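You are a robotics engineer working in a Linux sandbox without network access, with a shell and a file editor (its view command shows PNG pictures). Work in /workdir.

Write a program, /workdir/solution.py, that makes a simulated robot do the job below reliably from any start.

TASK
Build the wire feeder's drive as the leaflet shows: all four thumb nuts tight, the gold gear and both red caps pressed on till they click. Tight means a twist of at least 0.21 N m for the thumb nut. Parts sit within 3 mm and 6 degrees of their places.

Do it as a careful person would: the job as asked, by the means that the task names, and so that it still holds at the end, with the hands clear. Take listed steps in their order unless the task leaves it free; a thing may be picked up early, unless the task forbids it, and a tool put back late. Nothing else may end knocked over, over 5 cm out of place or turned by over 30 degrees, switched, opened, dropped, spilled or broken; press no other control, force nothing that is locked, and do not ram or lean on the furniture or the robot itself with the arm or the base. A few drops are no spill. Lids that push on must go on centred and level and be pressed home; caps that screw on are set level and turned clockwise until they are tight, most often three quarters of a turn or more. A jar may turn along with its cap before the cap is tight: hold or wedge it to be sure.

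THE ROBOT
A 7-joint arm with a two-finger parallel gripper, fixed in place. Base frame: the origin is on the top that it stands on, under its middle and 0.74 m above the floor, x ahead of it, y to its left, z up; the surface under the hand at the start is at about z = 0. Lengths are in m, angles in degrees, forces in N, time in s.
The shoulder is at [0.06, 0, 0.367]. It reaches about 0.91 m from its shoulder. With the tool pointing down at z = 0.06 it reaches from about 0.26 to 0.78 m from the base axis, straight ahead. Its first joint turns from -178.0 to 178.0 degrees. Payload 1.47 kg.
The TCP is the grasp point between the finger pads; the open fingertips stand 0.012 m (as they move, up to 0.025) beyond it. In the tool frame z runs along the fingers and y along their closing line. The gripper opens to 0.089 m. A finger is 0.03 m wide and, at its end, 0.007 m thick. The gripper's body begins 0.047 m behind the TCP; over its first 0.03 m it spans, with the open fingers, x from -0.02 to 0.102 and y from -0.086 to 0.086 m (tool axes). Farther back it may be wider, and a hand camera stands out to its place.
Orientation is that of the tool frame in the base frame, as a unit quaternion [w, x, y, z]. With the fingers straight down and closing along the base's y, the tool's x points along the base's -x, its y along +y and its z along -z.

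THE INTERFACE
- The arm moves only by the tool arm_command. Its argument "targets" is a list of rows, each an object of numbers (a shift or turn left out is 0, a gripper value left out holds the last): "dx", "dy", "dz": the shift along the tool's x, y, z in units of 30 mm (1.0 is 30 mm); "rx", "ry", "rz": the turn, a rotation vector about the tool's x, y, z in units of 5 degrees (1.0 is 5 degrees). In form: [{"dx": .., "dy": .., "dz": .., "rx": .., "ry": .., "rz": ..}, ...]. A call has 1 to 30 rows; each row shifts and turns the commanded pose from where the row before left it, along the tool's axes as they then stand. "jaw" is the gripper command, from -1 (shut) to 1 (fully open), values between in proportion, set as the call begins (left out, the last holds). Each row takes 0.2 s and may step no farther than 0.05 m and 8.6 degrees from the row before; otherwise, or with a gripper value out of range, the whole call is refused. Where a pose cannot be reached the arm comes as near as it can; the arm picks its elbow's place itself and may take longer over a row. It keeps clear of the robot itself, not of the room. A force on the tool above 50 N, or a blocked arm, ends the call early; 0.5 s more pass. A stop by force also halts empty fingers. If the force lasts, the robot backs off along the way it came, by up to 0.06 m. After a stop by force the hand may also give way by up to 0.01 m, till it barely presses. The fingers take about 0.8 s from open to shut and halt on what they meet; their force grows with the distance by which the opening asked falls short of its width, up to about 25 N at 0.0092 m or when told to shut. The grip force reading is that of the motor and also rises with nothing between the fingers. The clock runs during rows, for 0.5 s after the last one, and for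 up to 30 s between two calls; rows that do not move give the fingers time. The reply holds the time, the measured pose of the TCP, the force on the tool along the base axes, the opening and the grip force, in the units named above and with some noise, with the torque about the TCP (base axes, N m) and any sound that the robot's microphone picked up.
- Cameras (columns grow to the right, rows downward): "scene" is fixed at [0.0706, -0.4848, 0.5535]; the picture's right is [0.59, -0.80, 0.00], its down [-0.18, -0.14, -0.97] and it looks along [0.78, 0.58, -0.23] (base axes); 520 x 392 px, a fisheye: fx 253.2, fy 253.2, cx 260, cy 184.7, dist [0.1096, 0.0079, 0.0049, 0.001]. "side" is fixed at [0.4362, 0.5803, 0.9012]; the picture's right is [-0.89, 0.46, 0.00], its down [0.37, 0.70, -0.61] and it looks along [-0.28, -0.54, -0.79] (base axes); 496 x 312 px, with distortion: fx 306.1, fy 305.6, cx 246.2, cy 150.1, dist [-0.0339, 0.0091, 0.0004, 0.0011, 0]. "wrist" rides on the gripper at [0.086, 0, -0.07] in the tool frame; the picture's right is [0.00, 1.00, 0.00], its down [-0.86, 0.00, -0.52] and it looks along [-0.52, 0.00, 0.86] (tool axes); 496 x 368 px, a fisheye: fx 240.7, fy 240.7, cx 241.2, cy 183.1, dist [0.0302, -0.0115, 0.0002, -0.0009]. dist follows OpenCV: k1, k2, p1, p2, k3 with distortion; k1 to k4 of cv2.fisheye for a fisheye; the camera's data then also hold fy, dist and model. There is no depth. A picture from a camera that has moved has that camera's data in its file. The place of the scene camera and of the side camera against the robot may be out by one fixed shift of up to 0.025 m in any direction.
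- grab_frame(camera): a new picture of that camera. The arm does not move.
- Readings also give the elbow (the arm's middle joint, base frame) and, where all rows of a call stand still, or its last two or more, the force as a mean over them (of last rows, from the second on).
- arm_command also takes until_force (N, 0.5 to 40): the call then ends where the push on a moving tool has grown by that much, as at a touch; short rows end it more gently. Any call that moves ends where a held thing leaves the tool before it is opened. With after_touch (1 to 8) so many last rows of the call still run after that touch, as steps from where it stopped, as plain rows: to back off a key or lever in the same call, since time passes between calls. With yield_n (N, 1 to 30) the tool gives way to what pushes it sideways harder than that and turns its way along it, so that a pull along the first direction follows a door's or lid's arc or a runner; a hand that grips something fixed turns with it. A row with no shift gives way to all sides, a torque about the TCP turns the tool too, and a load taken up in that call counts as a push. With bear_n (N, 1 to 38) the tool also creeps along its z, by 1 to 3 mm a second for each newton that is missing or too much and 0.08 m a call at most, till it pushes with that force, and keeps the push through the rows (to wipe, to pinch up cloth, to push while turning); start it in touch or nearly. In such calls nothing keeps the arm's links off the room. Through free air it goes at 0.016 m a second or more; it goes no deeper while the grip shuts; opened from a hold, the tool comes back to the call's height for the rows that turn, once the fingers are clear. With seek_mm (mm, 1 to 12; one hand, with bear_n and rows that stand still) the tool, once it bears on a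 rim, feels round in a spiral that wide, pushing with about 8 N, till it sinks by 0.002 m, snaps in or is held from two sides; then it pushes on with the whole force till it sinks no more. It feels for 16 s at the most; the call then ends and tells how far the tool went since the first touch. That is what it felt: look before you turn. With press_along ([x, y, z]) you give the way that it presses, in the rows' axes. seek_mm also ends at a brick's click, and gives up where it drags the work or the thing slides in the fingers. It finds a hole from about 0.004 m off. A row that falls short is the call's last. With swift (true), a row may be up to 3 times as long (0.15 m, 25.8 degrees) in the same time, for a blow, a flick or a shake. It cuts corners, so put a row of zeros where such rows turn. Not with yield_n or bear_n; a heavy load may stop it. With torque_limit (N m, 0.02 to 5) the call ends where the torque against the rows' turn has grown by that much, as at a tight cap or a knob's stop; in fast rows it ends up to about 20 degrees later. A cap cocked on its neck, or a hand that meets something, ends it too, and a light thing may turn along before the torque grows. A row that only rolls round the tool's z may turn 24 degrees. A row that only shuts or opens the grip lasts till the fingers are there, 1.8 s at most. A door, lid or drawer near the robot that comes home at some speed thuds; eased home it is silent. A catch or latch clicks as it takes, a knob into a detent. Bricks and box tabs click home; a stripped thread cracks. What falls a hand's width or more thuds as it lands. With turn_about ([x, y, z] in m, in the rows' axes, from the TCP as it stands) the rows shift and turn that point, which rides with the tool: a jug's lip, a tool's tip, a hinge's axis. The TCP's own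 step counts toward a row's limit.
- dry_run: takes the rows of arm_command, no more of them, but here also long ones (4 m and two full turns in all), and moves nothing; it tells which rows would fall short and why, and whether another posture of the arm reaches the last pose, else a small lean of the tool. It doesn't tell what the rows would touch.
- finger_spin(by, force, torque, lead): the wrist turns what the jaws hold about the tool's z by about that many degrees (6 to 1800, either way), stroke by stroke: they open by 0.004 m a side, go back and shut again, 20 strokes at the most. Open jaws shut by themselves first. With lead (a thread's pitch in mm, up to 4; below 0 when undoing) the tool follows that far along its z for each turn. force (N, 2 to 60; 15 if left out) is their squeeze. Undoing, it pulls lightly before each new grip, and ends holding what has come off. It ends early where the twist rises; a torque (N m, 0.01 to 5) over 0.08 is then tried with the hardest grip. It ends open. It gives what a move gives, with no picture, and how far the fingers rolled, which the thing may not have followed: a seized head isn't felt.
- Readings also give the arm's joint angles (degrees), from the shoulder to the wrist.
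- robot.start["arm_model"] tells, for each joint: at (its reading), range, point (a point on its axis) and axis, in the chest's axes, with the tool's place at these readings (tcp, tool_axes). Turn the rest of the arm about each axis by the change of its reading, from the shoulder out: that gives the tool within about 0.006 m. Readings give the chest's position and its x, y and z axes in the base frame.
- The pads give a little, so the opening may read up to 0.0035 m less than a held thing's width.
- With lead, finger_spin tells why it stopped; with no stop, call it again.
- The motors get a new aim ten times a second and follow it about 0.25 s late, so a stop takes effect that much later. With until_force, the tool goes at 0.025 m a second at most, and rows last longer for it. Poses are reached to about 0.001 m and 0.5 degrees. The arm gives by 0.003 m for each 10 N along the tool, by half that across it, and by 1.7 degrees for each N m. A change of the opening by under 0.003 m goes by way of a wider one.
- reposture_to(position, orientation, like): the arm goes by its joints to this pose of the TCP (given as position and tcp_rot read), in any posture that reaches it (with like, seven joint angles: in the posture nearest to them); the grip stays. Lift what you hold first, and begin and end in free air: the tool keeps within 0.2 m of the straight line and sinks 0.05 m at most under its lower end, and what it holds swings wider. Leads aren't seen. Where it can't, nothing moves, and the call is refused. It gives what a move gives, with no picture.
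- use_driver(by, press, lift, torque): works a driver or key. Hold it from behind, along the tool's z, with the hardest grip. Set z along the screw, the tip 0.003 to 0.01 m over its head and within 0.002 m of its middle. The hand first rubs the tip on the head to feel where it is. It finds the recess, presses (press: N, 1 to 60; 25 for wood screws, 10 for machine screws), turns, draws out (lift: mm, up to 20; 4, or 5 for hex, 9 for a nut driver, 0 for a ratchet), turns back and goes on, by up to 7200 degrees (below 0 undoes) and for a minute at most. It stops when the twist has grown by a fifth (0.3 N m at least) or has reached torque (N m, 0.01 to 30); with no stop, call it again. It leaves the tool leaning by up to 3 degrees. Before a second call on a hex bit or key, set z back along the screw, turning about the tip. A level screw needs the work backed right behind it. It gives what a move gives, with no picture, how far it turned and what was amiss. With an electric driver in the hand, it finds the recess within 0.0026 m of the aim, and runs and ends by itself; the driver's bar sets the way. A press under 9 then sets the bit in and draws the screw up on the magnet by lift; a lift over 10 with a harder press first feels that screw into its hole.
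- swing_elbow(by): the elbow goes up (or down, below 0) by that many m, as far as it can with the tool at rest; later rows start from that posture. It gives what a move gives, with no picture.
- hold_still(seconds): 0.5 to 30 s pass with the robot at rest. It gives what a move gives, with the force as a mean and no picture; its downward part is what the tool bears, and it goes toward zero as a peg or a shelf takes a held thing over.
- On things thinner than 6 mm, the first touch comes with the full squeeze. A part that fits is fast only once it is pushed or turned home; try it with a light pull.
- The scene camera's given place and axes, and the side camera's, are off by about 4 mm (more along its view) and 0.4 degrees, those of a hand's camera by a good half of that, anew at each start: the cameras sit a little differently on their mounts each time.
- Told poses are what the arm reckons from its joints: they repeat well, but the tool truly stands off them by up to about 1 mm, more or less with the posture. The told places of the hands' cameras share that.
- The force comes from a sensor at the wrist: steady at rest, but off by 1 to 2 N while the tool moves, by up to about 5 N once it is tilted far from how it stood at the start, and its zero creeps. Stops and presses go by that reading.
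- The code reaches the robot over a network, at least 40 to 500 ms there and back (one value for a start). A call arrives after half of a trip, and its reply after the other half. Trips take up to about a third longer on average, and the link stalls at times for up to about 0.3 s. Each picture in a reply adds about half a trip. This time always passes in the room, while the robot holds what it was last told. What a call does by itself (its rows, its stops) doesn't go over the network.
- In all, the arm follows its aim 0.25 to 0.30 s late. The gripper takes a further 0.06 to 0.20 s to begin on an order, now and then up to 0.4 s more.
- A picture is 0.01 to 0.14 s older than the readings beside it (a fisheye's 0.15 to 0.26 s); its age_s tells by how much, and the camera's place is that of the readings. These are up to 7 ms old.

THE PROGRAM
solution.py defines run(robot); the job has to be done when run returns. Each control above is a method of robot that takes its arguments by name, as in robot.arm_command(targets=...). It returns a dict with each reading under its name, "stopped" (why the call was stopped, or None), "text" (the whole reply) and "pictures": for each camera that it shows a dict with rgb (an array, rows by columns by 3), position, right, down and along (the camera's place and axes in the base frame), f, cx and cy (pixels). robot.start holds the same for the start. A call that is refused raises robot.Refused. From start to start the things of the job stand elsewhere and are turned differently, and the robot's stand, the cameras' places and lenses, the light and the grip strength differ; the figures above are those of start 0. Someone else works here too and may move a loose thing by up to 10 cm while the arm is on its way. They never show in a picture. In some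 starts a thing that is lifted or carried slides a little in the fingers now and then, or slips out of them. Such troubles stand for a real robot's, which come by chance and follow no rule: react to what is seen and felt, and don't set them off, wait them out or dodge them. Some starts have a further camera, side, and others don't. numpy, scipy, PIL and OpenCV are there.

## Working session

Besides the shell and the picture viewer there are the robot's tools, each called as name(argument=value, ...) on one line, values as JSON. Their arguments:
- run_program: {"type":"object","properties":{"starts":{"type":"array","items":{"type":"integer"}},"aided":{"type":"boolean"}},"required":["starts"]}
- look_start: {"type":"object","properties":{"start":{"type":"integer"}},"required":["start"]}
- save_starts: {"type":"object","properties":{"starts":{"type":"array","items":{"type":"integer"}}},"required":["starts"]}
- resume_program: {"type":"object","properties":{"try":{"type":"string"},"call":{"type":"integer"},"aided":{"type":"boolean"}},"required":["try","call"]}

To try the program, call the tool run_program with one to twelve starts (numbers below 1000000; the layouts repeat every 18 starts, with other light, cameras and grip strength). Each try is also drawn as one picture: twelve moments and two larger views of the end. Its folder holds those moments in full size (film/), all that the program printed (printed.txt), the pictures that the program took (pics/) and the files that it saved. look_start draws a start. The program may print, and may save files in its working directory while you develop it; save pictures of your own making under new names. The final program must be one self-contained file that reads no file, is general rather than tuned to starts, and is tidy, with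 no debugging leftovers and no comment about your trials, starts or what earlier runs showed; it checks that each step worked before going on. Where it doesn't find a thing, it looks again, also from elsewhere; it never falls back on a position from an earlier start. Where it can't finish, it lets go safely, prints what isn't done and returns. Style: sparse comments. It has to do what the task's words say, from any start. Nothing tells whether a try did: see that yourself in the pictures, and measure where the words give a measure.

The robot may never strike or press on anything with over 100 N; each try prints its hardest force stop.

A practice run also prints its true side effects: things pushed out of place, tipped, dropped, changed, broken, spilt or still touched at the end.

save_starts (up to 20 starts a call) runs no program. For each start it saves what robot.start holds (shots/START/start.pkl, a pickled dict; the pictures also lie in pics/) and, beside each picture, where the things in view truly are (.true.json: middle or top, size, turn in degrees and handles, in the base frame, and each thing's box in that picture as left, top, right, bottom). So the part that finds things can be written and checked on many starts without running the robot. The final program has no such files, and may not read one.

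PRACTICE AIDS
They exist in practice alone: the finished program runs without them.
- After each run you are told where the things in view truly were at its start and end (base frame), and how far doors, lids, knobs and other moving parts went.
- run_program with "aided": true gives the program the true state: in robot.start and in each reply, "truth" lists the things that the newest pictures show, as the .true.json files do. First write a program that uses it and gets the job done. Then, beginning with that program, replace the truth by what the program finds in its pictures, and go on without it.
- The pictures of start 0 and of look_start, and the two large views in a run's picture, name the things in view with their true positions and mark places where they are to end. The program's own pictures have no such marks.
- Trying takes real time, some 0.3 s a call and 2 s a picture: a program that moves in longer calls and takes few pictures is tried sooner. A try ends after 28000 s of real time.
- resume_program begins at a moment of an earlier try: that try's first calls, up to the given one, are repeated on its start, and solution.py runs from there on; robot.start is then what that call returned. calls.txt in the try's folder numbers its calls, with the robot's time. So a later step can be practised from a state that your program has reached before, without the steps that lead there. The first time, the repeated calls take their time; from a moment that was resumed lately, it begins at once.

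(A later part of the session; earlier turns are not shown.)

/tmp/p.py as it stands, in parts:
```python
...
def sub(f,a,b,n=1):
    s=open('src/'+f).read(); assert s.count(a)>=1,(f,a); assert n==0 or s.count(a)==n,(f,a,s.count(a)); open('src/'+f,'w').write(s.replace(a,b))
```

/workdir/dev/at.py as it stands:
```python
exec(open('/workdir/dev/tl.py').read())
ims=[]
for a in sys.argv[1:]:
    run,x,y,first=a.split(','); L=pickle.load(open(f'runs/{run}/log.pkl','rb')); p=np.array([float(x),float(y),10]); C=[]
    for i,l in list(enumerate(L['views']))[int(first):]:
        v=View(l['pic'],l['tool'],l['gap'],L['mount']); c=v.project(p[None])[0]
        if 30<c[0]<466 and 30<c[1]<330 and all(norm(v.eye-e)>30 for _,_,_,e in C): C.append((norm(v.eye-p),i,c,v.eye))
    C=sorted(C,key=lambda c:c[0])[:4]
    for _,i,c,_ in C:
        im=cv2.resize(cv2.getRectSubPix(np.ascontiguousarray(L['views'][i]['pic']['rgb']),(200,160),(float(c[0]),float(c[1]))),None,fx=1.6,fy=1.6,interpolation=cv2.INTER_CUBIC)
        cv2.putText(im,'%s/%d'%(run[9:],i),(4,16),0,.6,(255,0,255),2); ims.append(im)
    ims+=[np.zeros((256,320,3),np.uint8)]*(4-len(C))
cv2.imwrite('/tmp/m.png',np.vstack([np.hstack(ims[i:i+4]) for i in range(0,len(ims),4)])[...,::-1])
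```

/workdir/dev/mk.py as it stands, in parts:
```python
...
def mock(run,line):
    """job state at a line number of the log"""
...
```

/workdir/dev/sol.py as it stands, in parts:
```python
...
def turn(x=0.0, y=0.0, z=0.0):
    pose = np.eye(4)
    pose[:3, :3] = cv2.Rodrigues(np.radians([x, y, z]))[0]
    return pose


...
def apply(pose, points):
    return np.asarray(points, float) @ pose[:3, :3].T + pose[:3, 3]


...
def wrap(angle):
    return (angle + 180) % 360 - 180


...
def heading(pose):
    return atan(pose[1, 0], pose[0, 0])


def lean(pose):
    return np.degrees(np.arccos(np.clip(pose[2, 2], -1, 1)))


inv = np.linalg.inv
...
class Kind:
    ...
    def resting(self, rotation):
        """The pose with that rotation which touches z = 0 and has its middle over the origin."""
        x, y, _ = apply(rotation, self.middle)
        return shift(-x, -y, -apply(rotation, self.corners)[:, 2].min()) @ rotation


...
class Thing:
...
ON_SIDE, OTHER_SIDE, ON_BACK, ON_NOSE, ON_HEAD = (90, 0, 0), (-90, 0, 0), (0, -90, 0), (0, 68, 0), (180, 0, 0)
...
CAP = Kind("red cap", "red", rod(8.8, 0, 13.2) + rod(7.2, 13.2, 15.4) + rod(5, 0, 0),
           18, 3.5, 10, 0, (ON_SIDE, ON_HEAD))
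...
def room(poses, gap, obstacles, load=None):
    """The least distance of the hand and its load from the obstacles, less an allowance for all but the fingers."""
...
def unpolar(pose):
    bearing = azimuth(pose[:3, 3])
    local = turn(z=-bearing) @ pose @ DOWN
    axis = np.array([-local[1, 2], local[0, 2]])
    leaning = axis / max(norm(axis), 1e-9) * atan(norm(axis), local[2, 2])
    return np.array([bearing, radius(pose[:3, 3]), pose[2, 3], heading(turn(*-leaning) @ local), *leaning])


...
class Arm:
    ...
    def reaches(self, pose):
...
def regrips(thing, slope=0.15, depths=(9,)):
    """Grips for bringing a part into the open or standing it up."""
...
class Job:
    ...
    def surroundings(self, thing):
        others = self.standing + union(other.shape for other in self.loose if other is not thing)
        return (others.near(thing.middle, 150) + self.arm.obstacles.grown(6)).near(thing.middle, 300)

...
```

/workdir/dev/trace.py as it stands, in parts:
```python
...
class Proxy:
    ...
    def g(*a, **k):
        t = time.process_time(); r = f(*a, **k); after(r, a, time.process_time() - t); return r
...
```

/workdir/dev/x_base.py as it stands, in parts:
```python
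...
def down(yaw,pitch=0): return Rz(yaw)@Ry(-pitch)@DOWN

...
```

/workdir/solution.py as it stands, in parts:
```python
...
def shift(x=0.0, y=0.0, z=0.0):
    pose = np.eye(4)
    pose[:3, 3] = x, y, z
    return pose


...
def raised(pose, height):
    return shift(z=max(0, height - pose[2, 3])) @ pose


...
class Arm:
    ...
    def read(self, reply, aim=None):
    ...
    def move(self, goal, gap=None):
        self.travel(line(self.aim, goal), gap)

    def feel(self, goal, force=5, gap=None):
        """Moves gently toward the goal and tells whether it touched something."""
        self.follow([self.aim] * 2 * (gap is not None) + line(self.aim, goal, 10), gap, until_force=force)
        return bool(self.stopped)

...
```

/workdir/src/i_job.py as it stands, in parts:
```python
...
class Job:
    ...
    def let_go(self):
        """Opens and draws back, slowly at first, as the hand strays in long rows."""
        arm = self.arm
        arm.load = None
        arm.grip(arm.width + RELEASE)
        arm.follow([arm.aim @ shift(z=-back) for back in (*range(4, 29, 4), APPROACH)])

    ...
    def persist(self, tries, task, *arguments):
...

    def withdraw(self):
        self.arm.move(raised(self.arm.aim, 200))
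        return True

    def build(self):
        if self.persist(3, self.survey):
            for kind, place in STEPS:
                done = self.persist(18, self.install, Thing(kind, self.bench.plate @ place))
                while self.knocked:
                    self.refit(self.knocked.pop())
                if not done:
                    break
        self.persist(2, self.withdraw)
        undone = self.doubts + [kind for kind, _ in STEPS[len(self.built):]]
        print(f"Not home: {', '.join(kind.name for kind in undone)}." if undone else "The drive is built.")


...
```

View /tmp/m.png

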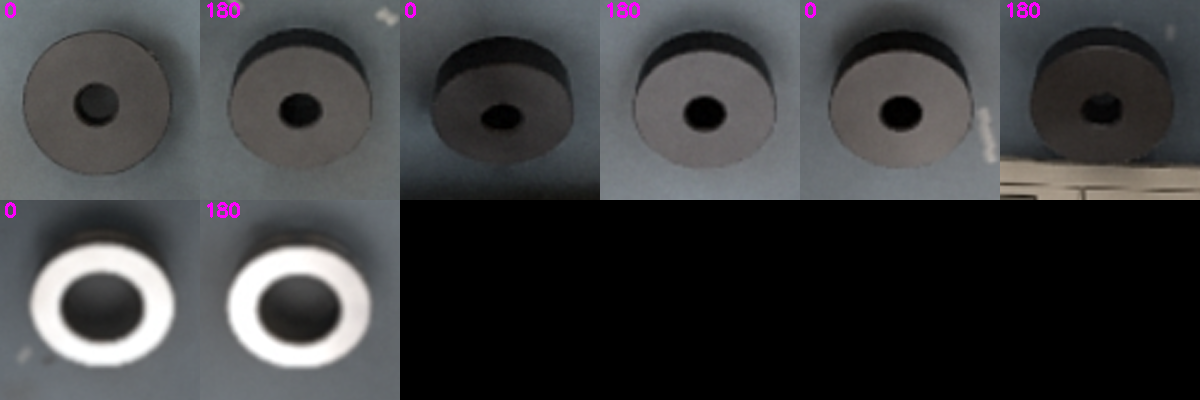

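```bash
cd /workdir && cat > /tmp/e5.py <<'EOF'
exec(open('/tmp/p.py').read())
sub('i_job.py', '''    def withdraw(self):
        self.arm.move(raised(self.arm.aim, 200))
        return True
''', '''    def withdraw(self):
        """Leaves the hand empty and clear; a part that it still holds is put straight down."""
        arm = self.arm
        try:
            if arm.load:
                arm.feel(shift(z=-arm.aim[2, 3]) @ arm.aim, 4)
                self.let_go()
            arm.move(raised(arm.aim, 200))
        except self.troubles as trouble:
            print(f"The hand may not be clear: {trouble}.")
''')
sub('i_job.py', "        self.persist(2, self.withdraw)\n", "        self.withdraw()\n")
EOF
python3 /tmp/e5.py && ./build.sh dev/stress.py && python3 -m py_compile solution.py; grep -l Traceback runs/0[34]*/out.txt; awk 'length>120{print FILENAME": "FNR}' src/*.py
```

```text
runs/038_start1/out.txt
runs/038_start2/out.txt
runs/039_start1/out.txt
runs/039_start10/out.txt
runs/039_start11/out.txt
runs/039_start2/out.txt
runs/040_start31/out.txt
runs/041_start186/out.txt
runs/043_start1/out.txt
runs/043_start2/out.txt
```

run_program(starts=[48,49,50,51,52,53,36,37,38,40,41,44], aided=true)

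```text
start 48: the program ran to its end; ended at 2261 s after 1146 calls; force stops 0; side effects: none; picture: runs/048_start48/film.png
truly, at the start (base frame, m): inlet guide middle [0.081, 0.75, 0.02], turned -108.0 degrees; middle guide middle [0.352, 0.399, 0.02], turned 5.0 degrees; outlet guide middle [0.269, 0.057, 0.02], turned 143.0 degrees; roll gear middle [0.161, 0.498, 0.014], turned -94.0 degrees; grooved roll middle [0.116, 0.427, 0.006], turned 54.0 degrees; pressure arm middle [0.406, 0.506, 0.019], turned 4.0 degrees; pressure roll middle [0.167, 0.651, 0.006], turned 133.0 degrees; roll gear middle [0.379, -0.045, 0.014], turned -21.0 degrees; grooved roll middle [0.224, -0.13, 0.006], turned 158.0 degrees; pressure arm middle [0.446, 0.256, 0.019], turned -97.0 degrees; pressure roll middle [0.463, 0.039, 0.006], turned -121.0 degrees; drive gear middle [0.291, 0.171, 0.012], turned 169.0 degrees; roll cap middle [0.249, 0.637, 0.008], turned -9.0 degrees; thumb nut middle [0.306, 0.462, 0.009], turned -84.0 degrees; thumb nut middle [0.267, 0.56, 0.009], turned -81.0 degrees; roll cap middle [0.453, -0.076, 0.008], turned 74.0 degrees
truly, at the end (base frame, m): inlet guide middle [0.258, 0.387, 0.058], turned -90.0 degrees; middle guide middle [0.258, 0.315, 0.058], turned 90.0 degrees; outlet guide middle [0.258, 0.243, 0.058], turned -90.0 degrees; roll gear middle [0.238, 0.349, 0.06], turned -56.0 degrees; grooved roll middle [0.238, 0.348, 0.068], turned 124.0 degrees; pressure arm middle [0.288, 0.255, 0.065], turned 112.0 degrees; pressure roll middle [0.278, 0.28, 0.068], turned 176.0 degrees; roll gear middle [0.238, 0.281, 0.06], turned 44.0 degrees; grooved roll middle [0.238, 0.28, 0.068], turned -103.0 degrees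; pressure arm middle [0.289, 0.375, 0.065], turned -112.0 degrees; pressure roll middle [0.279, 0.349, 0.068], turned 129.0 degrees; drive gear middle [0.216, 0.315, 0.058], turned -80.0 degrees; roll cap middle [0.187, 0.388, 0.009], turned 106.0 degrees; thumb nut middle [0.238, 0.349, 0.083], turned 62.0 degrees; thumb nut middle [0.298, 0.399, 0.07], turned 80.0 degrees; roll cap middle [0.278, 0.349, 0.082], turned -167.0 degrees
Not home: red cap.
|0 |1 s0.55 s0.51 |4 |5 |10 |11 |12 |13 |14 |15 |16 s0.39 where it lies.x18
max err 2.2
sim 2261 s, real 1705 s, 1146 calls

start 49: the program ran to its end; ended at 1724 s after 839 calls; force stops 0; side effects: none; picture: runs/048_start49/film.png
truly, at the start (base frame, m): inlet guide middle [0.509, 0.018, 0.02], turned 41.0 degrees; middle guide middle [0.565, -0.036, 0.02], turned 54.0 degrees; outlet guide middle [0.217, -0.155, 0.02], turned 32.0 degrees; roll gear middle [0.648, 0.324, 0.014], turned -122.0 degrees; grooved roll middle [0.402, 0.167, 0.006], turned -124.0 degrees; pressure arm middle [0.425, 0.311, 0.019], turned 142.0 degrees; pressure roll middle [0.577, 0.056, 0.006], turned -98.0 degrees; roll gear middle [0.335, -0.222, 0.014], turned 43.0 degrees; grooved roll middle [0.015, -0.325, 0.006], turned 159.0 degrees; pressure arm middle [0.288, -0.41, 0.019], turned 135.0 degrees; pressure roll middle [0.39, -0.16, 0.006], turned 151.0 degrees; drive gear middle [0.584, 0.226, 0.012], turned 87.0 degrees; roll cap middle [0.441, -0.069, 0.008], turned 79.0 degrees; thumb nut middle [0.52, 0.131, 0.009], turned 98.0 degrees; thumb nut middle [0.497, -0.08, 0.009], turned 88.0 degrees; roll cap middle [0.274, -0.257, 0.008], turned -156.0 degrees
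truly, at the end (base frame, m): inlet guide middle [0.385, 0.02, 0.058], turned -135.0 degrees; middle guide middle [0.335, -0.03, 0.058], turned 45.0 degrees; outlet guide middle [0.284, -0.081, 0.058], turned -136.0 degrees; roll gear middle [0.296, -0.04, 0.06], turned 153.0 degrees; grooved roll middle [0.343, 0.008, 0.068], turned -89.0 degrees; pressure arm middle [0.313, -0.094, 0.065], turned 66.0 degrees; pressure roll middle [0.324, -0.069, 0.068], turned -150.0 degrees; roll gear middle [0.344, 0.008, 0.06], turned 89.0 degrees; grooved roll middle [0.296, -0.04, 0.068], turned -153.0 degrees; pressure arm middle [0.398, -0.009, 0.065], turned -157.0 degrees; pressure roll middle [0.373, -0.02, 0.068], turned -103.0 degrees; drive gear middle [0.305, -0.001, 0.058], turned 62.0 degrees; roll cap middle [0.324, -0.069, 0.082], turned -173.0 degrees; thumb nut middle [0.296, -0.04, 0.083], turned 170.0 degrees; thumb nut middle [0.344, 0.008, 0.083], turned -118.0 degrees; roll cap middle [0.372, -0.02, 0.082], turned -161.0 degrees
The drive is built.
|1 |2 |5 s0.35 the roll gear. |6 s0.33 |7 |11 |13 |14 |16
max err 1.7
sim 1724 s, real 1283 s, 839 calls

start 50: the program ran to its end; ended at 2328 s after 1234 calls; force stops 0; side effects: none; picture: runs/048_start50/film.png
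truly, at the start (base frame, m): inlet guide middle [0.429, 0.0, 0.02], turned 103.0 degrees; middle guide middle [0.503, 0.024, 0.02], turned -20.0 degrees; outlet guide middle [0.205, -0.282, 0.02], turned 88.0 degrees; roll gear middle [0.381, 0.044, 0.014], turned -137.0 degrees; grooved roll middle [0.496, 0.133, 0.006], turned -153.0 degrees; pressure arm middle [0.534, 0.234, 0.019], turned 125.0 degrees; pressure roll middle [0.188, 0.143, 0.006], turned -54.0 degrees; roll gear middle [0.079, -0.358, 0.014], turned -130.0 degrees; grooved roll middle [0.257, -0.464, 0.006], turned 138.0 degrees; pressure arm middle [0.398, -0.113, 0.019], turned 105.0 degrees; pressure roll middle [-0.011, -0.291, 0.006], turned 144.0 degrees; drive gear middle [0.338, -0.301, 0.012], turned -133.0 degrees; roll cap middle [0.393, -0.241, 0.008], turned 22.0 degrees; thumb nut middle [0.472, -0.094, 0.009], turned -76.0 degrees; thumb nut middle [0.472, 0.067, 0.009], turned -54.0 degrees; roll cap middle [0.036, -0.452, 0.008], turned -21.0 degrees
truly, at the end (base frame, m): inlet guide middle [0.314, -0.05, 0.058], turned -135.0 degrees; middle guide middle [0.264, -0.101, 0.058], turned 46.0 degrees; outlet guide middle [0.213, -0.152, 0.058], turned -135.0 degrees; roll gear middle [0.273, -0.063, 0.06], turned -163.0 degrees; grooved roll middle [0.273, -0.063, 0.068], turned 151.0 degrees; pressure arm middle [0.243, -0.165, 0.065], turned 67.0 degrees; pressure roll middle [0.254, -0.14, 0.068], turned -98.0 degrees; roll gear middle [0.225, -0.111, 0.06], turned -19.0 degrees; grooved roll middle [0.225, -0.112, 0.068], turned 162.0 degrees; pressure arm middle [0.328, -0.08, 0.065], turned -157.0 degrees; pressure roll middle [0.302, -0.091, 0.068], turned -159.0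 degrees; drive gear middle [0.234, -0.072, 0.058], turned 26.0 degrees; roll cap middle [0.315, -0.008, 0.009], turned -2.0 degrees; thumb nut middle [0.351, -0.07, 0.07], turned -145.0 degrees; thumb nut middle [0.226, -0.111, 0.083], turned 57.0 degrees; roll cap middle [0.302, -0.091, 0.082], turned 54.0 degrees
Not home: red cap.
|3 |5 |6 |9 |10 where it was. |11 |12 s0.43 |14 |15 |16 s0.41 where it lies.x18
max err 1.3
sim 2328 s, real 1725 s, 1234 calls

start 51: the program ran to its end; ended at 2666 s after 1114 calls; force stops 0; side effects: none; picture: runs/048_start51/film.png
truly, at the start (base frame, m): inlet guide middle [0.105, 0.338, 0.02], turned -89.0 degrees; middle guide middle [0.184, 0.107, 0.02], turned 39.0 degrees; outlet guide middle [0.478, 0.363, 0.02], turned -39.0 degrees; roll gear middle [0.057, 0.273, 0.014], turned -149.0 degrees; grooved roll middle [0.358, 0.105, 0.006], turned -127.0 degrees; pressure arm middle [0.161, 0.215, 0.019], turned 119.0 degrees; pressure roll middle [0.286, 0.421, 0.006], turned -87.0 degrees; roll gear middle [0.409, 0.43, 0.014], turned 35.0 degrees; grooved roll middle [0.69, 0.241, 0.006], turned 21.0 degrees; pressure arm middle [0.715, 0.414, 0.019], turned -44.0 degrees; pressure roll middle [0.645, 0.316, 0.006], turned 120.0 degrees; drive gear middle [0.211, 0.314, 0.012], turned 92.0 degrees; roll cap middle [0.234, 0.365, 0.008], turned -124.0 degrees; thumb nut middle [0.263, 0.14, 0.009], turned -173.0 degrees; thumb nut middle [0.232, 0.242, 0.009], turned 27.0 degrees; roll cap middle [0.635, 0.374, 0.008], turned 100.0 degrees
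truly, at the end (base frame, m): inlet guide middle [0.313, 0.258, 0.058], turned 0.0 degrees; middle guide middle [0.385, 0.257, 0.058], turned 0.0 degrees; outlet guide middle [0.457, 0.258, 0.058], turned 0.0 degrees; roll gear middle [0.351, 0.238, 0.06], turned -139.0 degrees; grooved roll middle [0.351, 0.238, 0.068], turned -87.0 degrees; pressure arm middle [0.445, 0.288, 0.065], turned -158.0 degrees; pressure roll middle [0.351, 0.278, 0.068], turned -133.0 degrees; roll gear middle [0.419, 0.238, 0.06], turned -143.0 degrees; grooved roll middle [0.419, 0.238, 0.068], turned 121.0 degrees; pressure arm middle [0.325, 0.288, 0.065], turned -22.0 degrees; pressure roll middle [0.419, 0.277, 0.068], turned 106.0 degrees; drive gear middle [0.385, 0.216, 0.058], turned 113.0 degrees; roll cap middle [0.351, 0.278, 0.082], turned -135.0 degrees; thumb nut middle [0.419, 0.238, 0.083], turned -105.0 degrees; thumb nut middle [0.351, 0.238, 0.083], turned 172.0 degrees; roll cap middle [0.419, 0.277, 0.082], turned 141.0 degrees
The drive is built.
didn't go home. |1 s0.83 |2 the inlet guide.x2 |3 |4 s0.36 |5 |6 s0.58 s0.66 |14 |15 |17
max err 1.0
sim 2665 s, real 1892 s, 1114 calls

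start 52: the program ran to its end; ended at 2513 s after 1272 calls; force stops 0; side effects: none; picture: runs/048_start52/film.png
truly, at the start (base frame, m): inlet guide middle [0.392, 0.05, 0.02], turned -146.0 degrees; middle guide middle [0.602, 0.212, 0.02], turned -110.0 degrees; outlet guide middle [0.214, -0.417, 0.02], turned 2.0 degrees; roll gear middle [0.469, 0.283, 0.014], turned -79.0 degrees; grooved roll middle [0.34, 0.221, 0.006], turned 175.0 degrees; pressure arm middle [0.263, 0.103, 0.019], turned 110.0 degrees; pressure roll middle [0.576, -0.008, 0.006], turned -66.0 degrees; roll gear middle [-0.058, -0.373, 0.014], turned -7.0 degrees; grooved roll middle [0.31, -0.288, 0.006], turned -58.0 degrees; pressure arm middle [0.197, -0.217, 0.019], turned -125.0 degrees; pressure roll middle [0.288, -0.208, 0.006], turned 135.0 degrees; drive gear middle [0.519, 0.127, 0.012], turned -60.0 degrees; roll cap middle [0.43, -0.064, 0.008], turned 12.0 degrees; thumb nut middle [0.417, 0.245, 0.009], turned 24.0 degrees; thumb nut middle [0.491, -0.014, 0.009], turned -98.0 degrees; roll cap middle [0.079, -0.228, 0.008], turned -102.0 degrees
truly, at the end (base frame, m): inlet guide middle [0.35, -0.015, 0.058], turned -135.0 degrees; middle guide middle [0.299, -0.066, 0.058], turned -135.0 degrees; outlet guide middle [0.248, -0.116, 0.058], turned -135.0 degrees; roll gear middle [0.309, -0.028, 0.06], turned -116.0 degrees; grooved roll middle [0.261, -0.076, 0.068], turned 160.0 degrees; pressure arm middle [0.363, -0.045, 0.065], turned -156.0 degrees; pressure roll middle [0.289, -0.104, 0.068], turned 36.0 degrees; roll gear middle [0.261, -0.076, 0.06], turned -132.0 degrees; grooved roll middle [0.309, -0.028, 0.068],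 turned -139.0 degrees; pressure arm middle [0.279, -0.13, 0.065], turned 67.0 degrees; pressure roll middle [0.338, -0.057, 0.068], turned 170.0 degrees; drive gear middle [0.27, -0.037, 0.058], turned 58.0 degrees; roll cap middle [0.338, -0.056, 0.082], turned 44.0 degrees; thumb nut middle [0.309, -0.028, 0.083], turned 121.0 degrees; thumb nut middle [0.268, -0.154, 0.07], turned -9.0 degrees; roll cap middle [0.29, -0.104, 0.082], turned -128.0 degrees
The drive is built.
|0 s0.31 |1 |2 in the fingers.x2 |4 the roll gear. |5 |7 |8 s0.84 |10 in the fingers. |11 s0.43 |12 s0.44 s0.42 |13 |15 s0.70 |16
max err 1.4
sim 2513 s, real 1885 s, 1272 calls

start 53: the program ran to its end; ended at 2488 s after 1216 calls; force stops 0; side effects: none; picture: runs/048_start53/film.png
truly, at the start (base frame, m): inlet guide middle [0.449, 0.186, 0.02], turned -86.0 degrees; middle guide middle [0.441, 0.139, 0.02], turned -61.0 degrees; outlet guide middle [0.405, 0.089, 0.02], turned -97.0 degrees; roll gear middle [0.086, 0.374, 0.014], turned 103.0 degrees; grooved roll middle [0.127, 0.265, 0.006], turned 128.0 degrees; pressure arm middle [0.427, 0.301, 0.019], turned -135.0 degrees; pressure roll middle [0.362, 0.168, 0.006], turned -1.0 degrees; roll gear middle [0.231, -0.13, 0.014], turned -113.0 degrees; grooved roll middle [0.302, -0.344, 0.006], turned 4.0 degrees; pressure arm middle [0.284, -0.25, 0.019], turned 25.0 degrees; pressure roll middle [0.43, -0.201, 0.006], turned 156.0 degrees; drive gear middle [0.117, 0.474, 0.012], turned 87.0 degrees; roll cap middle [0.26, 0.3, 0.008], turned -137.0 degrees; thumb nut middle [0.25, 0.491, 0.009], turned -18.0 degrees; thumb nut middle [0.105, 0.53, 0.009], turned 58.0 degrees; roll cap middle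 [0.413, -0.295, 0.008], turned -36.0 degrees
truly, at the end (base frame, m): inlet guide middle [0.258, 0.187, 0.058], turned -90.0 degrees; middle guide middle [0.258, 0.115, 0.058], turned -90.0 degrees; outlet guide middle [0.258, 0.043, 0.058], turned -91.0 degrees; roll gear middle [0.238, 0.081, 0.06], turned 95.0 degrees; grooved roll middle [0.237, 0.149, 0.068], turned 25.0 degrees; pressure arm middle [0.289, 0.175, 0.065], turned -111.0 degrees; pressure roll middle [0.278, 0.082, 0.068], turned 135.0 degrees; roll gear middle [0.238, 0.149, 0.06], turned 23.0 degrees; grooved roll middle [0.238, 0.082, 0.068], turned 34.0 degrees; pressure arm middle [0.288, 0.055, 0.065], turned 112.0 degrees; pressure roll middle [0.279, 0.149, 0.068], turned 159.0 degrees; drive gear middle [0.217, 0.115, 0.058], turned 163.0 degrees; roll cap middle [0.278, 0.081, 0.082], turned 51.0 degrees; thumb nut middle [0.298, 0.199, 0.07], turned 142.0 degrees; thumb nut middle [0.298, 0.031, 0.07], turned 24.0 degrees; roll cap middle [0.279, 0.149, 0.082], turned 44.0 degrees
The drive is built.
|1 in the fingers. |4 |5 |6 |8 of its aim. off its stud. in the fingers. |12 |13 s0.45 |14 where it lies. |15 |16 s0.44
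max err 2.1
sim 2488 s, real 1785 s, 1216 calls

start 36: the program ran to its end; ended at 1024 s after 581 calls; force stops 0; side effects: none; picture: runs/048_start36/film.png
truly, at the start (base frame, m): inlet guide middle [0.357, -0.084, 0.02], turned -138.0 degrees; middle guide middle [0.067, 0.405, 0.02], turned -7.0 degrees; outlet guide middle [0.272, -0.227, 0.02], turned -57.0 degrees; roll gear middle [0.316, 0.267, 0.014], turned 176.0 degrees; grooved roll middle [0.326, 0.182, 0.006], turned 101.0 degrees; pressure arm middle [0.397, 0.245, 0.019], turned -121.0 degrees; pressure roll middle [0.386, 0.099, 0.006], turned 180.0 degrees; roll gear middle [0.297, -0.155, 0.014], turned 121.0 degrees; pressure arm middle [0.173, 0.183, 0.019], turned -142.0 degrees; pressure roll middle [0.279, -0.326, 0.006], turned 127.0 degrees; drive gear middle [0.231, 0.327, 0.012], turned 43.0 degrees; roll cap middle [0.246, 0.405, 0.008], turned -13.0 degrees; thumb nut middle [0.334, 0.353, 0.009], turned 176.0 degrees; thumb nut middle [0.056, 0.298, 0.009], turned 131.0 degrees; roll cap middle [0.172, -0.365, 0.008], turned -9.0 degrees; thumb nut middle [0.416, -0.402, 0.009], turned -86.0 degrees
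truly, at the end (base frame, m): inlet guide middle [0.357, -0.084, 0.02], turned -138.0 degrees; middle guide middle [0.067, 0.405, 0.02], turned -7.0 degrees; outlet guide middle [0.084, -0.111, 0.02], turned -155.0 degrees; roll gear middle [0.316, 0.267, 0.014], turned 176.0 degrees; grooved roll middle [0.326, 0.182, 0.006], turned 101.0 degrees; pressure arm middle [0.397, 0.245, 0.019], turned -121.0 degrees; pressure roll middle [0.386, 0.099, 0.006], turned 180.0 degrees; roll gear middle [0.3, -0.155, 0.014], turned 119.0 degrees; grooved roll middle [0.116, -0.352, 0.006], turned 38.0 degrees; pressure arm middle [0.173, 0.183, 0.019], turned -142.0 degrees; pressure roll middle [0.279, -0.326, 0.006], turned 127.0 degrees; drive gear middle [0.231, 0.327, 0.012], turned 43.0 degrees; roll cap middle [0.246, 0.405, 0.008], turned -13.0 degrees; thumb nut middle [0.334, 0.353, 0.009], turned 176.0 degrees; thumb nut middle [0.056, 0.298, 0.009], turned 131.0 degrees; roll cap middle [0.172, -0.365, 0.008], turned -9.0 degrees
Not home: outlet guide, middle guide, inlet guide, drive gea
|0 s0.50 where it lies.x17
sim 1024 s, real 754 s, 581 calls

start 37: the program ran to its end; ended at 1496 s after 662 calls; force stops 0; side effects: none; picture: runs/048_start37/film.png
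truly, at the start (base frame, m): inlet guide middle [0.675, 0.201, 0.02], turned 166.0 degrees; middle guide middle [0.315, 0.106, 0.02], turned -71.0 degrees; outlet guide middle [0.259, -0.256, 0.02], turned -153.0 degrees; roll gear middle [0.451, -0.009, 0.014], turned -15.0 degrees; grooved roll middle [0.53, 0.055, 0.006], turned 174.0 degrees; pressure arm middle [0.419, 0.322, 0.019], turned 172.0 degrees; pressure roll middle [0.489, 0.186, 0.006], turned 121.0 degrees; roll gear middle [0.248, -0.418, 0.014], turned 46.0 degrees; grooved roll middle [0.07, -0.323, 0.006], turned 143.0 degrees; pressure arm middle [0.245, 0.112, 0.019], turned 22.0 degrees; pressure roll middle [0.146, -0.279, 0.006], turned -11.0 degrees; drive gear middle [0.416, 0.061, 0.012], turned 121.0 degrees; roll cap middle [0.24, 0.212, 0.008], turned 47.0 degrees; thumb nut middle [0.591, 0.002, 0.009], turned -166.0 degrees; thumb nut middle [0.6, 0.163, 0.009], turned 17.0 degrees; roll cap middle [0.265, -0.317, 0.008], turned 47.0 degrees
truly, at the end (base frame, m): inlet guide middle [0.35, -0.015, 0.058], turned -135.0 degrees; middle guide middle [0.299, -0.066, 0.058], turned -134.0 degrees; outlet guide middle [0.248, -0.116, 0.058], turned -135.0 degrees; roll gear middle [0.309, -0.027, 0.06], turned 70.0 degrees; grooved roll middle [0.309, -0.027, 0.068], turned 129.0 degrees; pressure arm middle [0.278, -0.129, 0.065], turned 67.0 degrees; pressure roll middle [0.289, -0.104, 0.068], turned 96.0 degrees; roll gear middle [0.261, -0.076, 0.06], turned 91.0 degrees; grooved roll middle [0.26, -0.076, 0.068], turned -99.0 degrees; pressure arm middle [0.363, -0.045, 0.065], turned -157.0 degrees; pressure roll middle [0.337, -0.057, 0.068], turned 28.0 degrees;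 drive gear middle [0.27, -0.037, 0.058], turned -164.0 degrees; roll cap middle [0.289, -0.104, 0.082], turned -28.0 degrees; thumb nut middle [0.309, -0.028, 0.083], turned -97.0 degrees; thumb nut middle [0.387, -0.035, 0.07], turned 149.0 degrees; roll cap middle [0.337, -0.056, 0.082], turned 92.0 degrees
The drive is built.
|0 |2 |3 |4 |12 |13 |14
max err 2.1
sim 1495 s, real 1089 s, 662 calls

start 38: the program ran to its end; ended at 1469 s after 682 calls; force stops 0; side effects: none; picture: runs/048_start38/film.png
truly, at the start (base frame, m): inlet guide middle [0.622, 0.155, 0.02], turned -63.0 degrees; middle guide middle [0.515, 0.135, 0.02], turned -131.0 degrees; outlet guide middle [0.313, -0.311, 0.02], turned 11.0 degrees; roll gear middle [0.531, 0.217, 0.014], turned 86.0 degrees; grooved roll middle [0.67, 0.354, 0.006], turned -25.0 degrees; pressure arm middle [0.356, -0.142, 0.019], turned 70.0 degrees; pressure roll middle [0.278, 0.163, 0.006], turned -50.0 degrees; roll gear middle [0.291, -0.39, 0.014], turned 14.0 degrees; grooved roll middle [0.425, -0.163, 0.006], turned -130.0 degrees; pressure arm middle [0.218, -0.122, 0.019], turned -161.0 degrees; pressure roll middle [-0.044, -0.22, 0.006], turned 86.0 degrees; drive gear middle [0.642, 0.254, 0.012], turned -77.0 degrees; roll cap middle [0.555, 0.07, 0.008], turned 163.0 degrees; thumb nut middle [0.515, 0.041, 0.009], turned -24.0 degrees; thumb nut middle [0.327, 0.222, 0.009], turned 62.0 degrees; thumb nut middle [0.31, -0.222, 0.009], turned 42.0 degrees
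truly, at the end (base frame, m): inlet guide middle [0.42, 0.056, 0.058], turned -135.0 degrees; middle guide middle [0.369, 0.005, 0.058], turned -135.0 degrees; outlet guide middle [0.319, -0.046, 0.058], turned -136.0 degrees; roll gear middle [0.38, 0.043, 0.06], turned 111.0 degrees; grooved roll middle [0.331, -0.004, 0.068], turned -104.0 degrees; pressure arm middle [0.434, 0.026, 0.065], turned -157.0 degrees; pressure roll middle [0.408, 0.016, 0.068], turned -180.0 degrees; roll gear middle [0.332, -0.005, 0.06], turned -13.0 degrees; grooved roll middle [0.38, 0.043, 0.068], turned -106.0 degrees; pressure arm middle [0.349, -0.059, 0.065], turned 67.0 degrees; pressure roll middle [0.36, -0.033, 0.068], turned 111.0 degrees; drive gear middle [0.341, 0.034, 0.058], turned -56.0 degrees; roll cap middle [0.408, 0.015, 0.082], turned -162.0 degrees; thumb nut middle [0.38, 0.043, 0.083], turned 21.0 degrees; thumb nut middle [0.332, -0.005, 0.083], turned 70.0 degrees; roll cap middle [0.36, -0.034, 0.082], turned 71.0 degrees
The drive is built.
|0 |3 |5 of its aim. |6 |9 |11 |12 |13
max err 1.6
sim 1468 s, real 1075 s, 682 calls

start 40: the program ran to its end; ended at 1824 s after 934 calls; force stops 0; side effects: none; picture: runs/048_start40/film.png
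truly, at the start (base frame, m): inlet guide middle [0.212, 0.253, 0.02], turned -104.0 degrees; middle guide middle [0.258, 0.582, 0.02], turned 152.0 degrees; outlet guide middle [0.284, -0.141, 0.02], turned -102.0 degrees; roll gear middle [0.367, 0.182, 0.014], turned 109.0 degrees; grooved roll middle [0.155, 0.465, 0.006], turned -9.0 degrees; pressure arm middle [0.135, 0.317, 0.019], turned -115.0 degrees; pressure roll middle [0.394, 0.253, 0.006], turned -100.0 degrees; roll gear middle [0.429, -0.01, 0.014], turned -133.0 degrees; grooved roll middle [0.166, -0.202, 0.006], turned -135.0 degrees; pressure arm middle [0.401, -0.101, 0.019], turned -157.0 degrees; pressure roll middle [0.408, -0.321, 0.006], turned 119.0 degrees; drive gear middle [0.083, 0.503, 0.012], turned -123.0 degrees; roll cap middle [0.34, 0.397, 0.008], turned -12.0 degrees; thumb nut middle [0.312, 0.454, 0.009], turned -132.0 degrees; thumb nut middle [0.403, 0.345, 0.009], turned -23.0 degrees; roll cap middle [0.088, -0.276, 0.008], turned 5.0 degrees
truly, at the end (base frame, m): inlet guide middle [0.258, 0.187, 0.058], turned -89.0 degrees; middle guide middle [0.258, 0.115, 0.058], turned -90.0 degrees; outlet guide middle [0.258, 0.043, 0.058], turned -91.0 degrees; roll gear middle [0.238, 0.149, 0.06], turned 120.0 degrees; grooved roll middle [0.238, 0.082, 0.068], turned -102.0 degrees; pressure arm middle [0.288, 0.175, 0.065], turned -112.0 degrees; pressure roll middle [0.278, 0.149, 0.068], turned -143.0 degrees; roll gear middle [0.238, 0.081, 0.06], turned -111.0 degrees; grooved roll middle [0.237, 0.149, 0.068], turned -51.0 degrees; pressure arm middle [0.289, 0.055, 0.065], turned 111.0 degrees; pressure roll middle [0.279, 0.081, 0.068], turned 163.0 degrees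; drive gear middle [0.217, 0.115, 0.058], turned 145.0 degrees; roll cap middle [0.279, 0.081, 0.082], turned -17.0 degrees; thumb nut middle [0.298, 0.199, 0.07], turned -70.0 degrees; thumb nut middle [0.238, 0.149, 0.083], turned 119.0 degrees; roll cap middle [0.278, 0.149, 0.082], turned -155.0 degrees
The drive is built.
|0 |1 |7 in the fingers. |11 |12 |14 |15 |16 s0.39
max err 1.5
sim 1824 s, real 1315 s, 934 calls

start 41: the program ran to its end; ended at 1877 s after 818 calls; force stops 0; side effects: none; picture: runs/048_start41/film.png
truly, at the start (base frame, m): inlet guide middle [-0.013, 0.65, 0.02], turned 115.0 degrees; middle guide middle [0.363, 0.505, 0.02], turned -160.0 degrees; outlet guide middle [0.364, 0.31, 0.02], turned 59.0 degrees; roll gear middle [0.093, 0.458, 0.014], turned 91.0 degrees; grooved roll middle [0.205, 0.668, 0.006], turned 66.0 degrees; pressure arm middle [0.403, 0.675, 0.019], turned -1.0 degrees; pressure roll middle [0.201, 0.741, 0.006], turned -97.0 degrees; roll gear middle [0.203, 0.094, 0.014], turned 46.0 degrees; grooved roll middle [0.243, -0.029, 0.006], turned 57.0 degrees; pressure arm middle [0.237, 0.252, 0.019], turned -122.0 degrees; pressure roll middle [0.34, 0.189, 0.006], turned -84.0 degrees; drive gear middle [0.422, 0.322, 0.012], turned 48.0 degrees; roll cap middle [0.177, 0.562, 0.008], turned -8.0 degrees; thumb nut middle [0.368, 0.56, 0.009], turned -85.0 degrees; thumb nut middle [0.315, 0.756, 0.009], turned 32.0 degrees; roll cap middle [0.475, 0.138, 0.008], turned -113.0 degrees
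truly, at the end (base frame, m): inlet guide middle [0.258, 0.487, 0.058], turned -90.0 degrees; middle guide middle [0.258, 0.415, 0.058], turned -90.0 degrees; outlet guide middle [0.258, 0.343, 0.058], turned -90.0 degrees; roll gear middle [0.238, 0.449, 0.06], turned 123.0 degrees; grooved roll middle [0.238, 0.45, 0.068], turned 164.0 degrees; pressure arm middle [0.289, 0.355, 0.065], turned 112.0 degrees; pressure roll middle [0.278, 0.381, 0.068], turned 122.0 degrees; roll gear middle [0.238, 0.381, 0.06], turned 96.0 degrees; grooved roll middle [0.238, 0.381, 0.068], turned 57.0 degrees; pressure arm middle [0.289, 0.475, 0.065], turned -112.0 degrees; pressure roll middle [0.278, 0.449, 0.068], turned -113.0 degrees; drive gear middle [0.216, 0.415, 0.058], turned 89.0 degrees; roll cap middle [0.278, 0.449, 0.082], turned -21.0 degrees; thumb nut middle [0.238, 0.449, 0.083], turned 87.0 degrees; thumb nut middle [0.298, 0.499, 0.07], turned -106.0 degrees; roll cap middle [0.278, 0.381, 0.082], turned -14.0 degrees
The drive is built.
in the fingers. |2 in the fingers. |4 |6 |7 |8 |12 |13 off its stud. |15 |17
max err 1.8
sim 1876 s, real 1383 s, 818 calls

start 44: the program ran to its end; ended at 2731 s after 1234 calls; force stops 0; side effects: none; picture: runs/048_start44/film.png
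truly, at the start (base frame, m): inlet guide middle [0.487, -0.083, 0.02], turned -38.0 degrees; middle guide middle [0.404, -0.083, 0.02], turned -25.0 degrees; outlet guide middle [0.01, -0.427, 0.02], turned -143.0 degrees; roll gear middle [0.514, 0.179, 0.014], turned 134.0 degrees; grooved roll middle [0.416, 0.235, 0.006], turned 15.0 degrees; pressure arm middle [0.398, 0.019, 0.019], turned 82.0 degrees; pressure roll middle [0.386, 0.123, 0.006], turned 33.0 degrees; roll gear middle [0.155, -0.254, 0.014], turned -163.0 degrees; grooved roll middle [0.158, -0.49, 0.006], turned -171.0 degrees; pressure arm middle [0.16, -0.173, 0.019], turned -51.0 degrees; pressure roll middle [0.289, -0.222, 0.006], turned 10.0 degrees; drive gear middle [0.418, -0.16, 0.012], turned 165.0 degrees; roll cap middle [0.195, 0.164, 0.008], turned 97.0 degrees; thumb nut middle [0.474, 0.115, 0.009], turned -85.0 degrees; thumb nut middle [0.533, 0.08, 0.009], turned -2.0 degrees; roll cap middle [0.272, -0.339, 0.008], turned 160.0 degrees
truly, at the end (base frame, m): inlet guide middle [0.315, -0.05, 0.058], turned -135.0 degrees; middle guide middle [0.263, -0.101, 0.058], turned 45.0 degrees; outlet guide middle [0.213, -0.152, 0.058], turned -136.0 degrees; roll gear middle [0.226, -0.111, 0.06], turned 118.0 degrees; grooved roll middle [0.274, -0.063, 0.068], turned -55.0 degrees; pressure arm middle [0.328, -0.081, 0.065], turned -157.0 degrees; pressure roll middle [0.386, 0.123, 0.006], turned 33.0 degrees; roll gear middle [0.274, -0.063, 0.06], turned -19.0 degrees; grooved roll middle [0.226, -0.111, 0.068], turned -106.0 degrees; pressure arm middle [0.243, -0.165, 0.065], turned 67.0 degrees; pressure roll middle [0.289, -0.222, 0.006], turned 10.0 degrees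; drive gear middle [0.234, -0.072, 0.058], turned 160.0 degrees; roll cap middle [0.195, 0.164, 0.008], turned 97.0 degrees; thumb nut middle [0.274, -0.063, 0.083], turned 83.0 degrees; thumb nut middle [0.807, -0.128, 0.015], turned 2.0 degrees; roll cap middle [0.272, -0.339, 0.008], turned 160.0 degrees
Not home: thumb nut, pressure roll, pressure roll, red cap, 
|0 the outlet guide. |1 s0.70 |2 |4 s0.68 |7 s0.30 where it was. |10 |13 s0.42 nut was found. s0.39 nut was found. s0.38 nut was found. s0.39 nut was found. s0.50 nut was found. s0.38 nut was found. s0.38 nut was found. s0.42 nut was found. s0.42 nut was found. s0.38 nut was found. s0.42 nut was found. s0.41 nut was found. s0.38 nut was found. s0.40 nut was found. s0.39 nut was found. s0.37 nut was found. s0.37 nut was found.
max err 1.8
sim 2730 s, real 1992 s, 1234 calls
```

```bash
cd /workdir && for r in 048_start48 048_start50 048_start36; do grep -n "grip.*\(cap\|outlet\)" runs/$r/out.txt | tail -18 | sed -n '1,3p;18p' | cut -c1-170; done; for r in 038_start1 041_start186 043_start1 043_start2; do tail -3 runs/$r/out.txt | cut -c1-150; done; OPENBLAS_NUM_THREADS=1 python3 dev/at.py 048_start48,187,388,70 048_start50,315,-8,75 048_start36,84,-111,14
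```

```text
1177:1727.0 grip 1.1s red cap [187.1 388.3   8.8] yaw 123 lean 90 sc 0.59+0.02 None
1186:1738.0 grip 1.1s red cap [187.1 388.3   8.8] yaw 123 lean 90 sc 0.59+0.02 None
1192:1745.0 grip 0.3s red cap [187.1 388.3   8.8] yaw 123 lean 90 sc 0.59+0.02 None
1526:2247.7 grip 1.1s red cap [189.1 385.1   7.7] yaw 0 lean 0 sc 0.59+0.00 None
1212:1814.3 grip 1.0s red cap [314.7  -8.5   8.8] yaw -1 lean 90 sc 0.67+0.01 None
1218:1819.3 grip 1.0s red cap [314.7  -8.5   8.8] yaw -1 lean 90 sc 0.67+0.01 None
1225:1825.9 grip 0.2s red cap [314.6  -6.9   8.8] yaw -169 lean 90 sc 0.65+0.01 None
1588:2316.6 grip 0.2s red cap [314.5  -8.2   8.8] yaw -3 lean 90 sc 0.76+0.08 None
73:  92.2 grip 0.0s outlet guide [ 271.5 -227.5   19.8] yaw 121 lean 0 sc 0.74+0.10 ([-47.0, 317.0, 47.0, 168.0, 0.0, -0.0], -7.6, '')
155: 196.9 grip 0.3s outlet guide [  82.8 -112.6   19.7] yaw 25 lean 0 sc 0.56+0.02 None
165: 206.6 grip 0.1s outlet guide [  82.8 -112.6   19.7] yaw 25 lean 0 sc 0.56+0.02 None
1026:1016.8 grip 0.3s outlet guide [  84.1 -110.6   19.7] yaw 23 lean 0 sc 0.58+0.05 None
    raise Trouble(f"the {self.load.kind.name} slipped out of the fingers")
<run_path>.Trouble: the thumb nut slipped out of the fingers

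    t = min(T, key=lambda t: norm(1000 * np.array(t['centre']) - b.middle) + 99 * (t['name'] != b.kind.name.replace('red', 'roll')))
ValueError: min() iterable argument is empty

                                                                                                                    ^^^^^^^^^
AttributeError: 'Kind' object has no attribute 'kind'

                                                                                                                    ^^^^^^^^^
AttributeError: 'Kind' object has no attribute 'kind'
```

View /tmp/m.png

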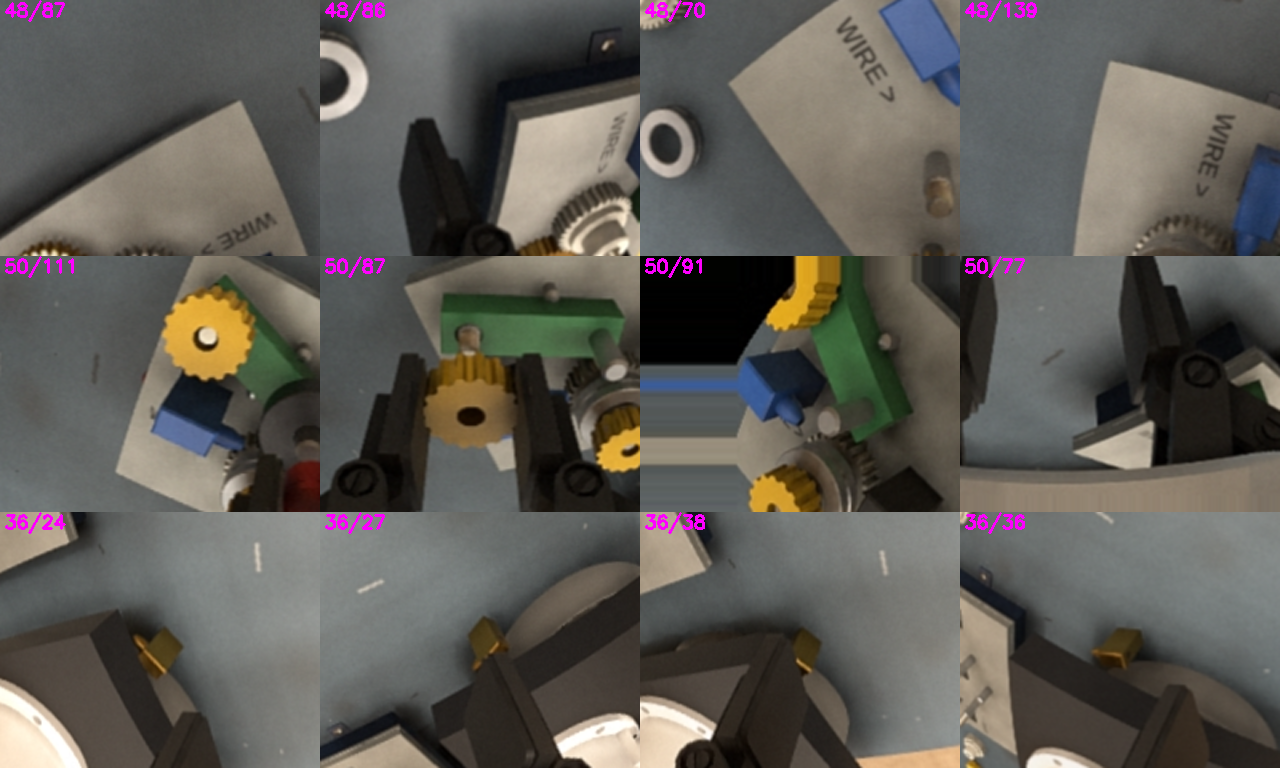

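```bash
cd /workdir && grep -n "grip.*cap.*None" runs/045_start23/out.txt | sed -n '1p;5p' | cut -c1-150; cat > dev/z6.py <<'EOF'
exec(open('/workdir/dev/mk.py').read())
for run,ln,p,yaw in (('048_start48',1177,(187.1,388.3),123),('048_start50',1588,(314.5,-8.2),-3)):
    job,L,V,i=mock(run,ln); arm=job.arm
    print(run,apply(inv(job.bench.plate),[*p,9]),wrap(yaw-heading(job.bench.plate)))
    real=Thing(CAP,shift(*p)@turn(z=yaw)@CAP.resting(turn(*ON_SIDE))); o=job.surroundings(real)
    for d in range(-60,61,15):
        t=Thing(CAP,shift(*p)@turn(z=yaw+d)@CAP.resting(turn(*ON_SIDE)))
        for depths in ((9,4,0),(-3,)):
            G=list(regrips(t,0.6,depths)); F=np.array([room([g.tool],g.width+2,o) for g in G])
            if not len(G): continue
            k=F.argmax(); g=G[k]
            print(d,depths,len(G),'best free %.1f'%F[k],'n>1:',(F>1).sum(),'reach',sum(arm.reaches(g.tool) for g,f in zip(G,F) if f>1),'w',g.width,unpolar(g.tool).round()[2:],'lean',round(180-lean(g.tool)))
EOF
OPENBLAS_NUM_THREADS=1 python3 dev/z6.py
```

```text
1969:2708.8 grip 1.5s red cap [184.9 477.8   7.7] yaw 0 lean 0 sc 0.61+0.06 None
2064:2842.1 grip 0.1s red cap [185.7 478.6   8.8] yaw 176 lean 90 sc 0.73+0.01 None
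048_start48 [-72.59 -72.   -37.  ] -147.0641210789434
-60 (9, 4, 0) 440 best free -2.2 n>1: 0 reach 0 w 17.6 [ 28. -97. -60.   3.] lean 60
-60 (-3,) 76 best free -5.1 n>1: 0 reach 0 w 13.200000000000001 [ 36. -10.  -8.   1.] lean 8
-45 (9, 4, 0) 440 best free -1.5 n>1: 0 reach 0 w 17.6 [ 28. -82. -59. -13.] lean 60
-45 (-3,) 76 best free -5.1 n>1: 0 reach 0 w 13.200000000000001 [36.  5. -8. -1.] lean 8
-30 (9, 4, 0) 440 best free -0.0 n>1: 0 reach 0 w 17.6 [ 28. -71. -57. -19.] lean 60
-30 (-3,) 76 best free -5.1 n>1: 0 reach 0 w 13.200000000000001 [36. 21. -7. -3.] lean 8
-15 (9, 4, 0) 440 best free -1.5 n>1: 0 reach 0 w 17.6 [ 28. -61. -55. -25.] lean 60
-15 (-3,) 76 best free -4.6 n>1: 0 reach 0 w 13.200000000000001 [ 33.  35. -17.  25.] lean 30
0 (9, 4, 0) 440 best free -3.9 n>1: 0 reach 0 w 17.6 [ 28. -46. -46. -38.] lean 60
0 (-3,) 76 best free -4.9 n>1: 0 reach 0 w 13.200000000000001 [ 30.  49. -30.  26.] lean 40
15 (9, 4, 0) 440 best free -3.0 n>1: 0 reach 0 w 13.199999999999998 [  29. -108.  -61.    9.] lean 61
15 (-3,) 76 best free -3.4 n>1: 0 reach 0 w 13.199999999999998 [  29. -108.  -61.    9.] lean 61
30 (9, 4, 0) 440 best free -1.6 n>1: 0 reach 0 w 13.199999999999998 [ 31. -98. -50.   1.] lean 50
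30 (-3,) 76 best free -1.8 n>1: 0 reach 0 w 13.199999999999998 [ 31. -98. -50.   1.] lean 50
45 (9, 4, 0) 440 best free -0.3 n>1: 0 reach 0 w 13.199999999999998 [ 31. -83. -49. -12.] lean 50
45 (-3,) 76 best free 0.6 n>1: 0 reach 0 w 13.200000000000001 [ 32.  96. -39. -11.] lean 41
60 (9, 4, 0) 440 best free 0.1 n>1: 0 reach 0 w 13.199999999999998 [ 31. -75. -50.  -7.] lean 50
60 (-3,) 76 best free 1.5 n>1: 1 reach 1 w 13.200000000000001 [ 32. 105. -40.  -4.] lean 41
048_start50 [-102.4   -29.76  -37.  ] 131.96160807764767
-60 (9, 4, 0) 440 best free -2.2 n>1: 0 reach 0 w 17.6 [  28. -149.  -35.   49.] lean 60
-60 (-3,) 76 best free -5.1 n>1: 0 reach 0 w 13.200000000000001 [ 36. -63.  -4.   7.] lean 8
-45 (9, 4, 0) 440 best free -1.0 n>1: 0 reach 0 w 17.6 [  28. -139.  -39.   45.] lean 60
-45 (-3,) 76 best free -5.1 n>1: 0 reach 0 w 13.200000000000001 [ 36. -47.  -5.   6.] lean 8
-30 (9, 4, 0) 440 best free -1.5 n>1: 0 reach 0 w 17.6 [  28. -129.  -44.   41.] lean 60
-30 (-3,) 76 best free -6.0 n>1: 0 reach 0 w 13.200000000000001 [ 36. -32.  -7.   4.] lean 8
-15 (9, 4, 0) 440 best free -4.4 n>1: 0 reach 0 w 17.6 [  28. -114.  -53.   29.] lean 60
-15 (-3,) 76 best free -6.7 n>1: 0 reach 0 w 13.199999999999998 [ 36. 163.  -8.   2.] lean 8
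0 (9, 4, 0) 440 best free -4.5 n>1: 0 reach 0 w 13.199999999999998 [  29. -174.  -16.   59.] lean 61
0 (-3,) 76 best free -5.2 n>1: 0 reach 0 w 13.200000000000001 [37. -1. -0.  0.] lean 0
15 (9, 4, 0) 440 best free -3.3 n>1: 0 reach 0 w 13.199999999999998 [  29. -160.  -30.   54.] lean 61
15 (-3,) 76 best free -3.4 n>1: 0 reach 0 w 13.199999999999998 [  29. -159.  -30.   53.] lean 61
30 (9, 4, 0) 440 best free -2.1 n>1: 0 reach 0 w 13.199999999999998 [  31. -150.  -30.   41.] lean 50
30 (-3,) 76 best free -2.2 n>1: 0 reach 0 w 13.199999999999998 [  31. -150.  -30.   41.] lean 50
45 (9, 4, 0) 440 best free -0.4 n>1: 0 reach 0 w 13.199999999999998 [  31. -136.  -39.   32.] lean 50
45 (-3,) 76 best free -0.4 n>1: 0 reach 0 w 13.199999999999998 [  31. -136.  -39.   32.] lean 50
60 (9, 4, 0) 440 best free -1.3 n>1: 0 reach 0 w 13.199999999999998 [  31. -128.  -36.   36.] lean 50
60 (-3,) 76 best free -1.4 n>1: 0 reach 0 w 13.199999999999998 [  31. -128.  -36.   36.] lean 50
```

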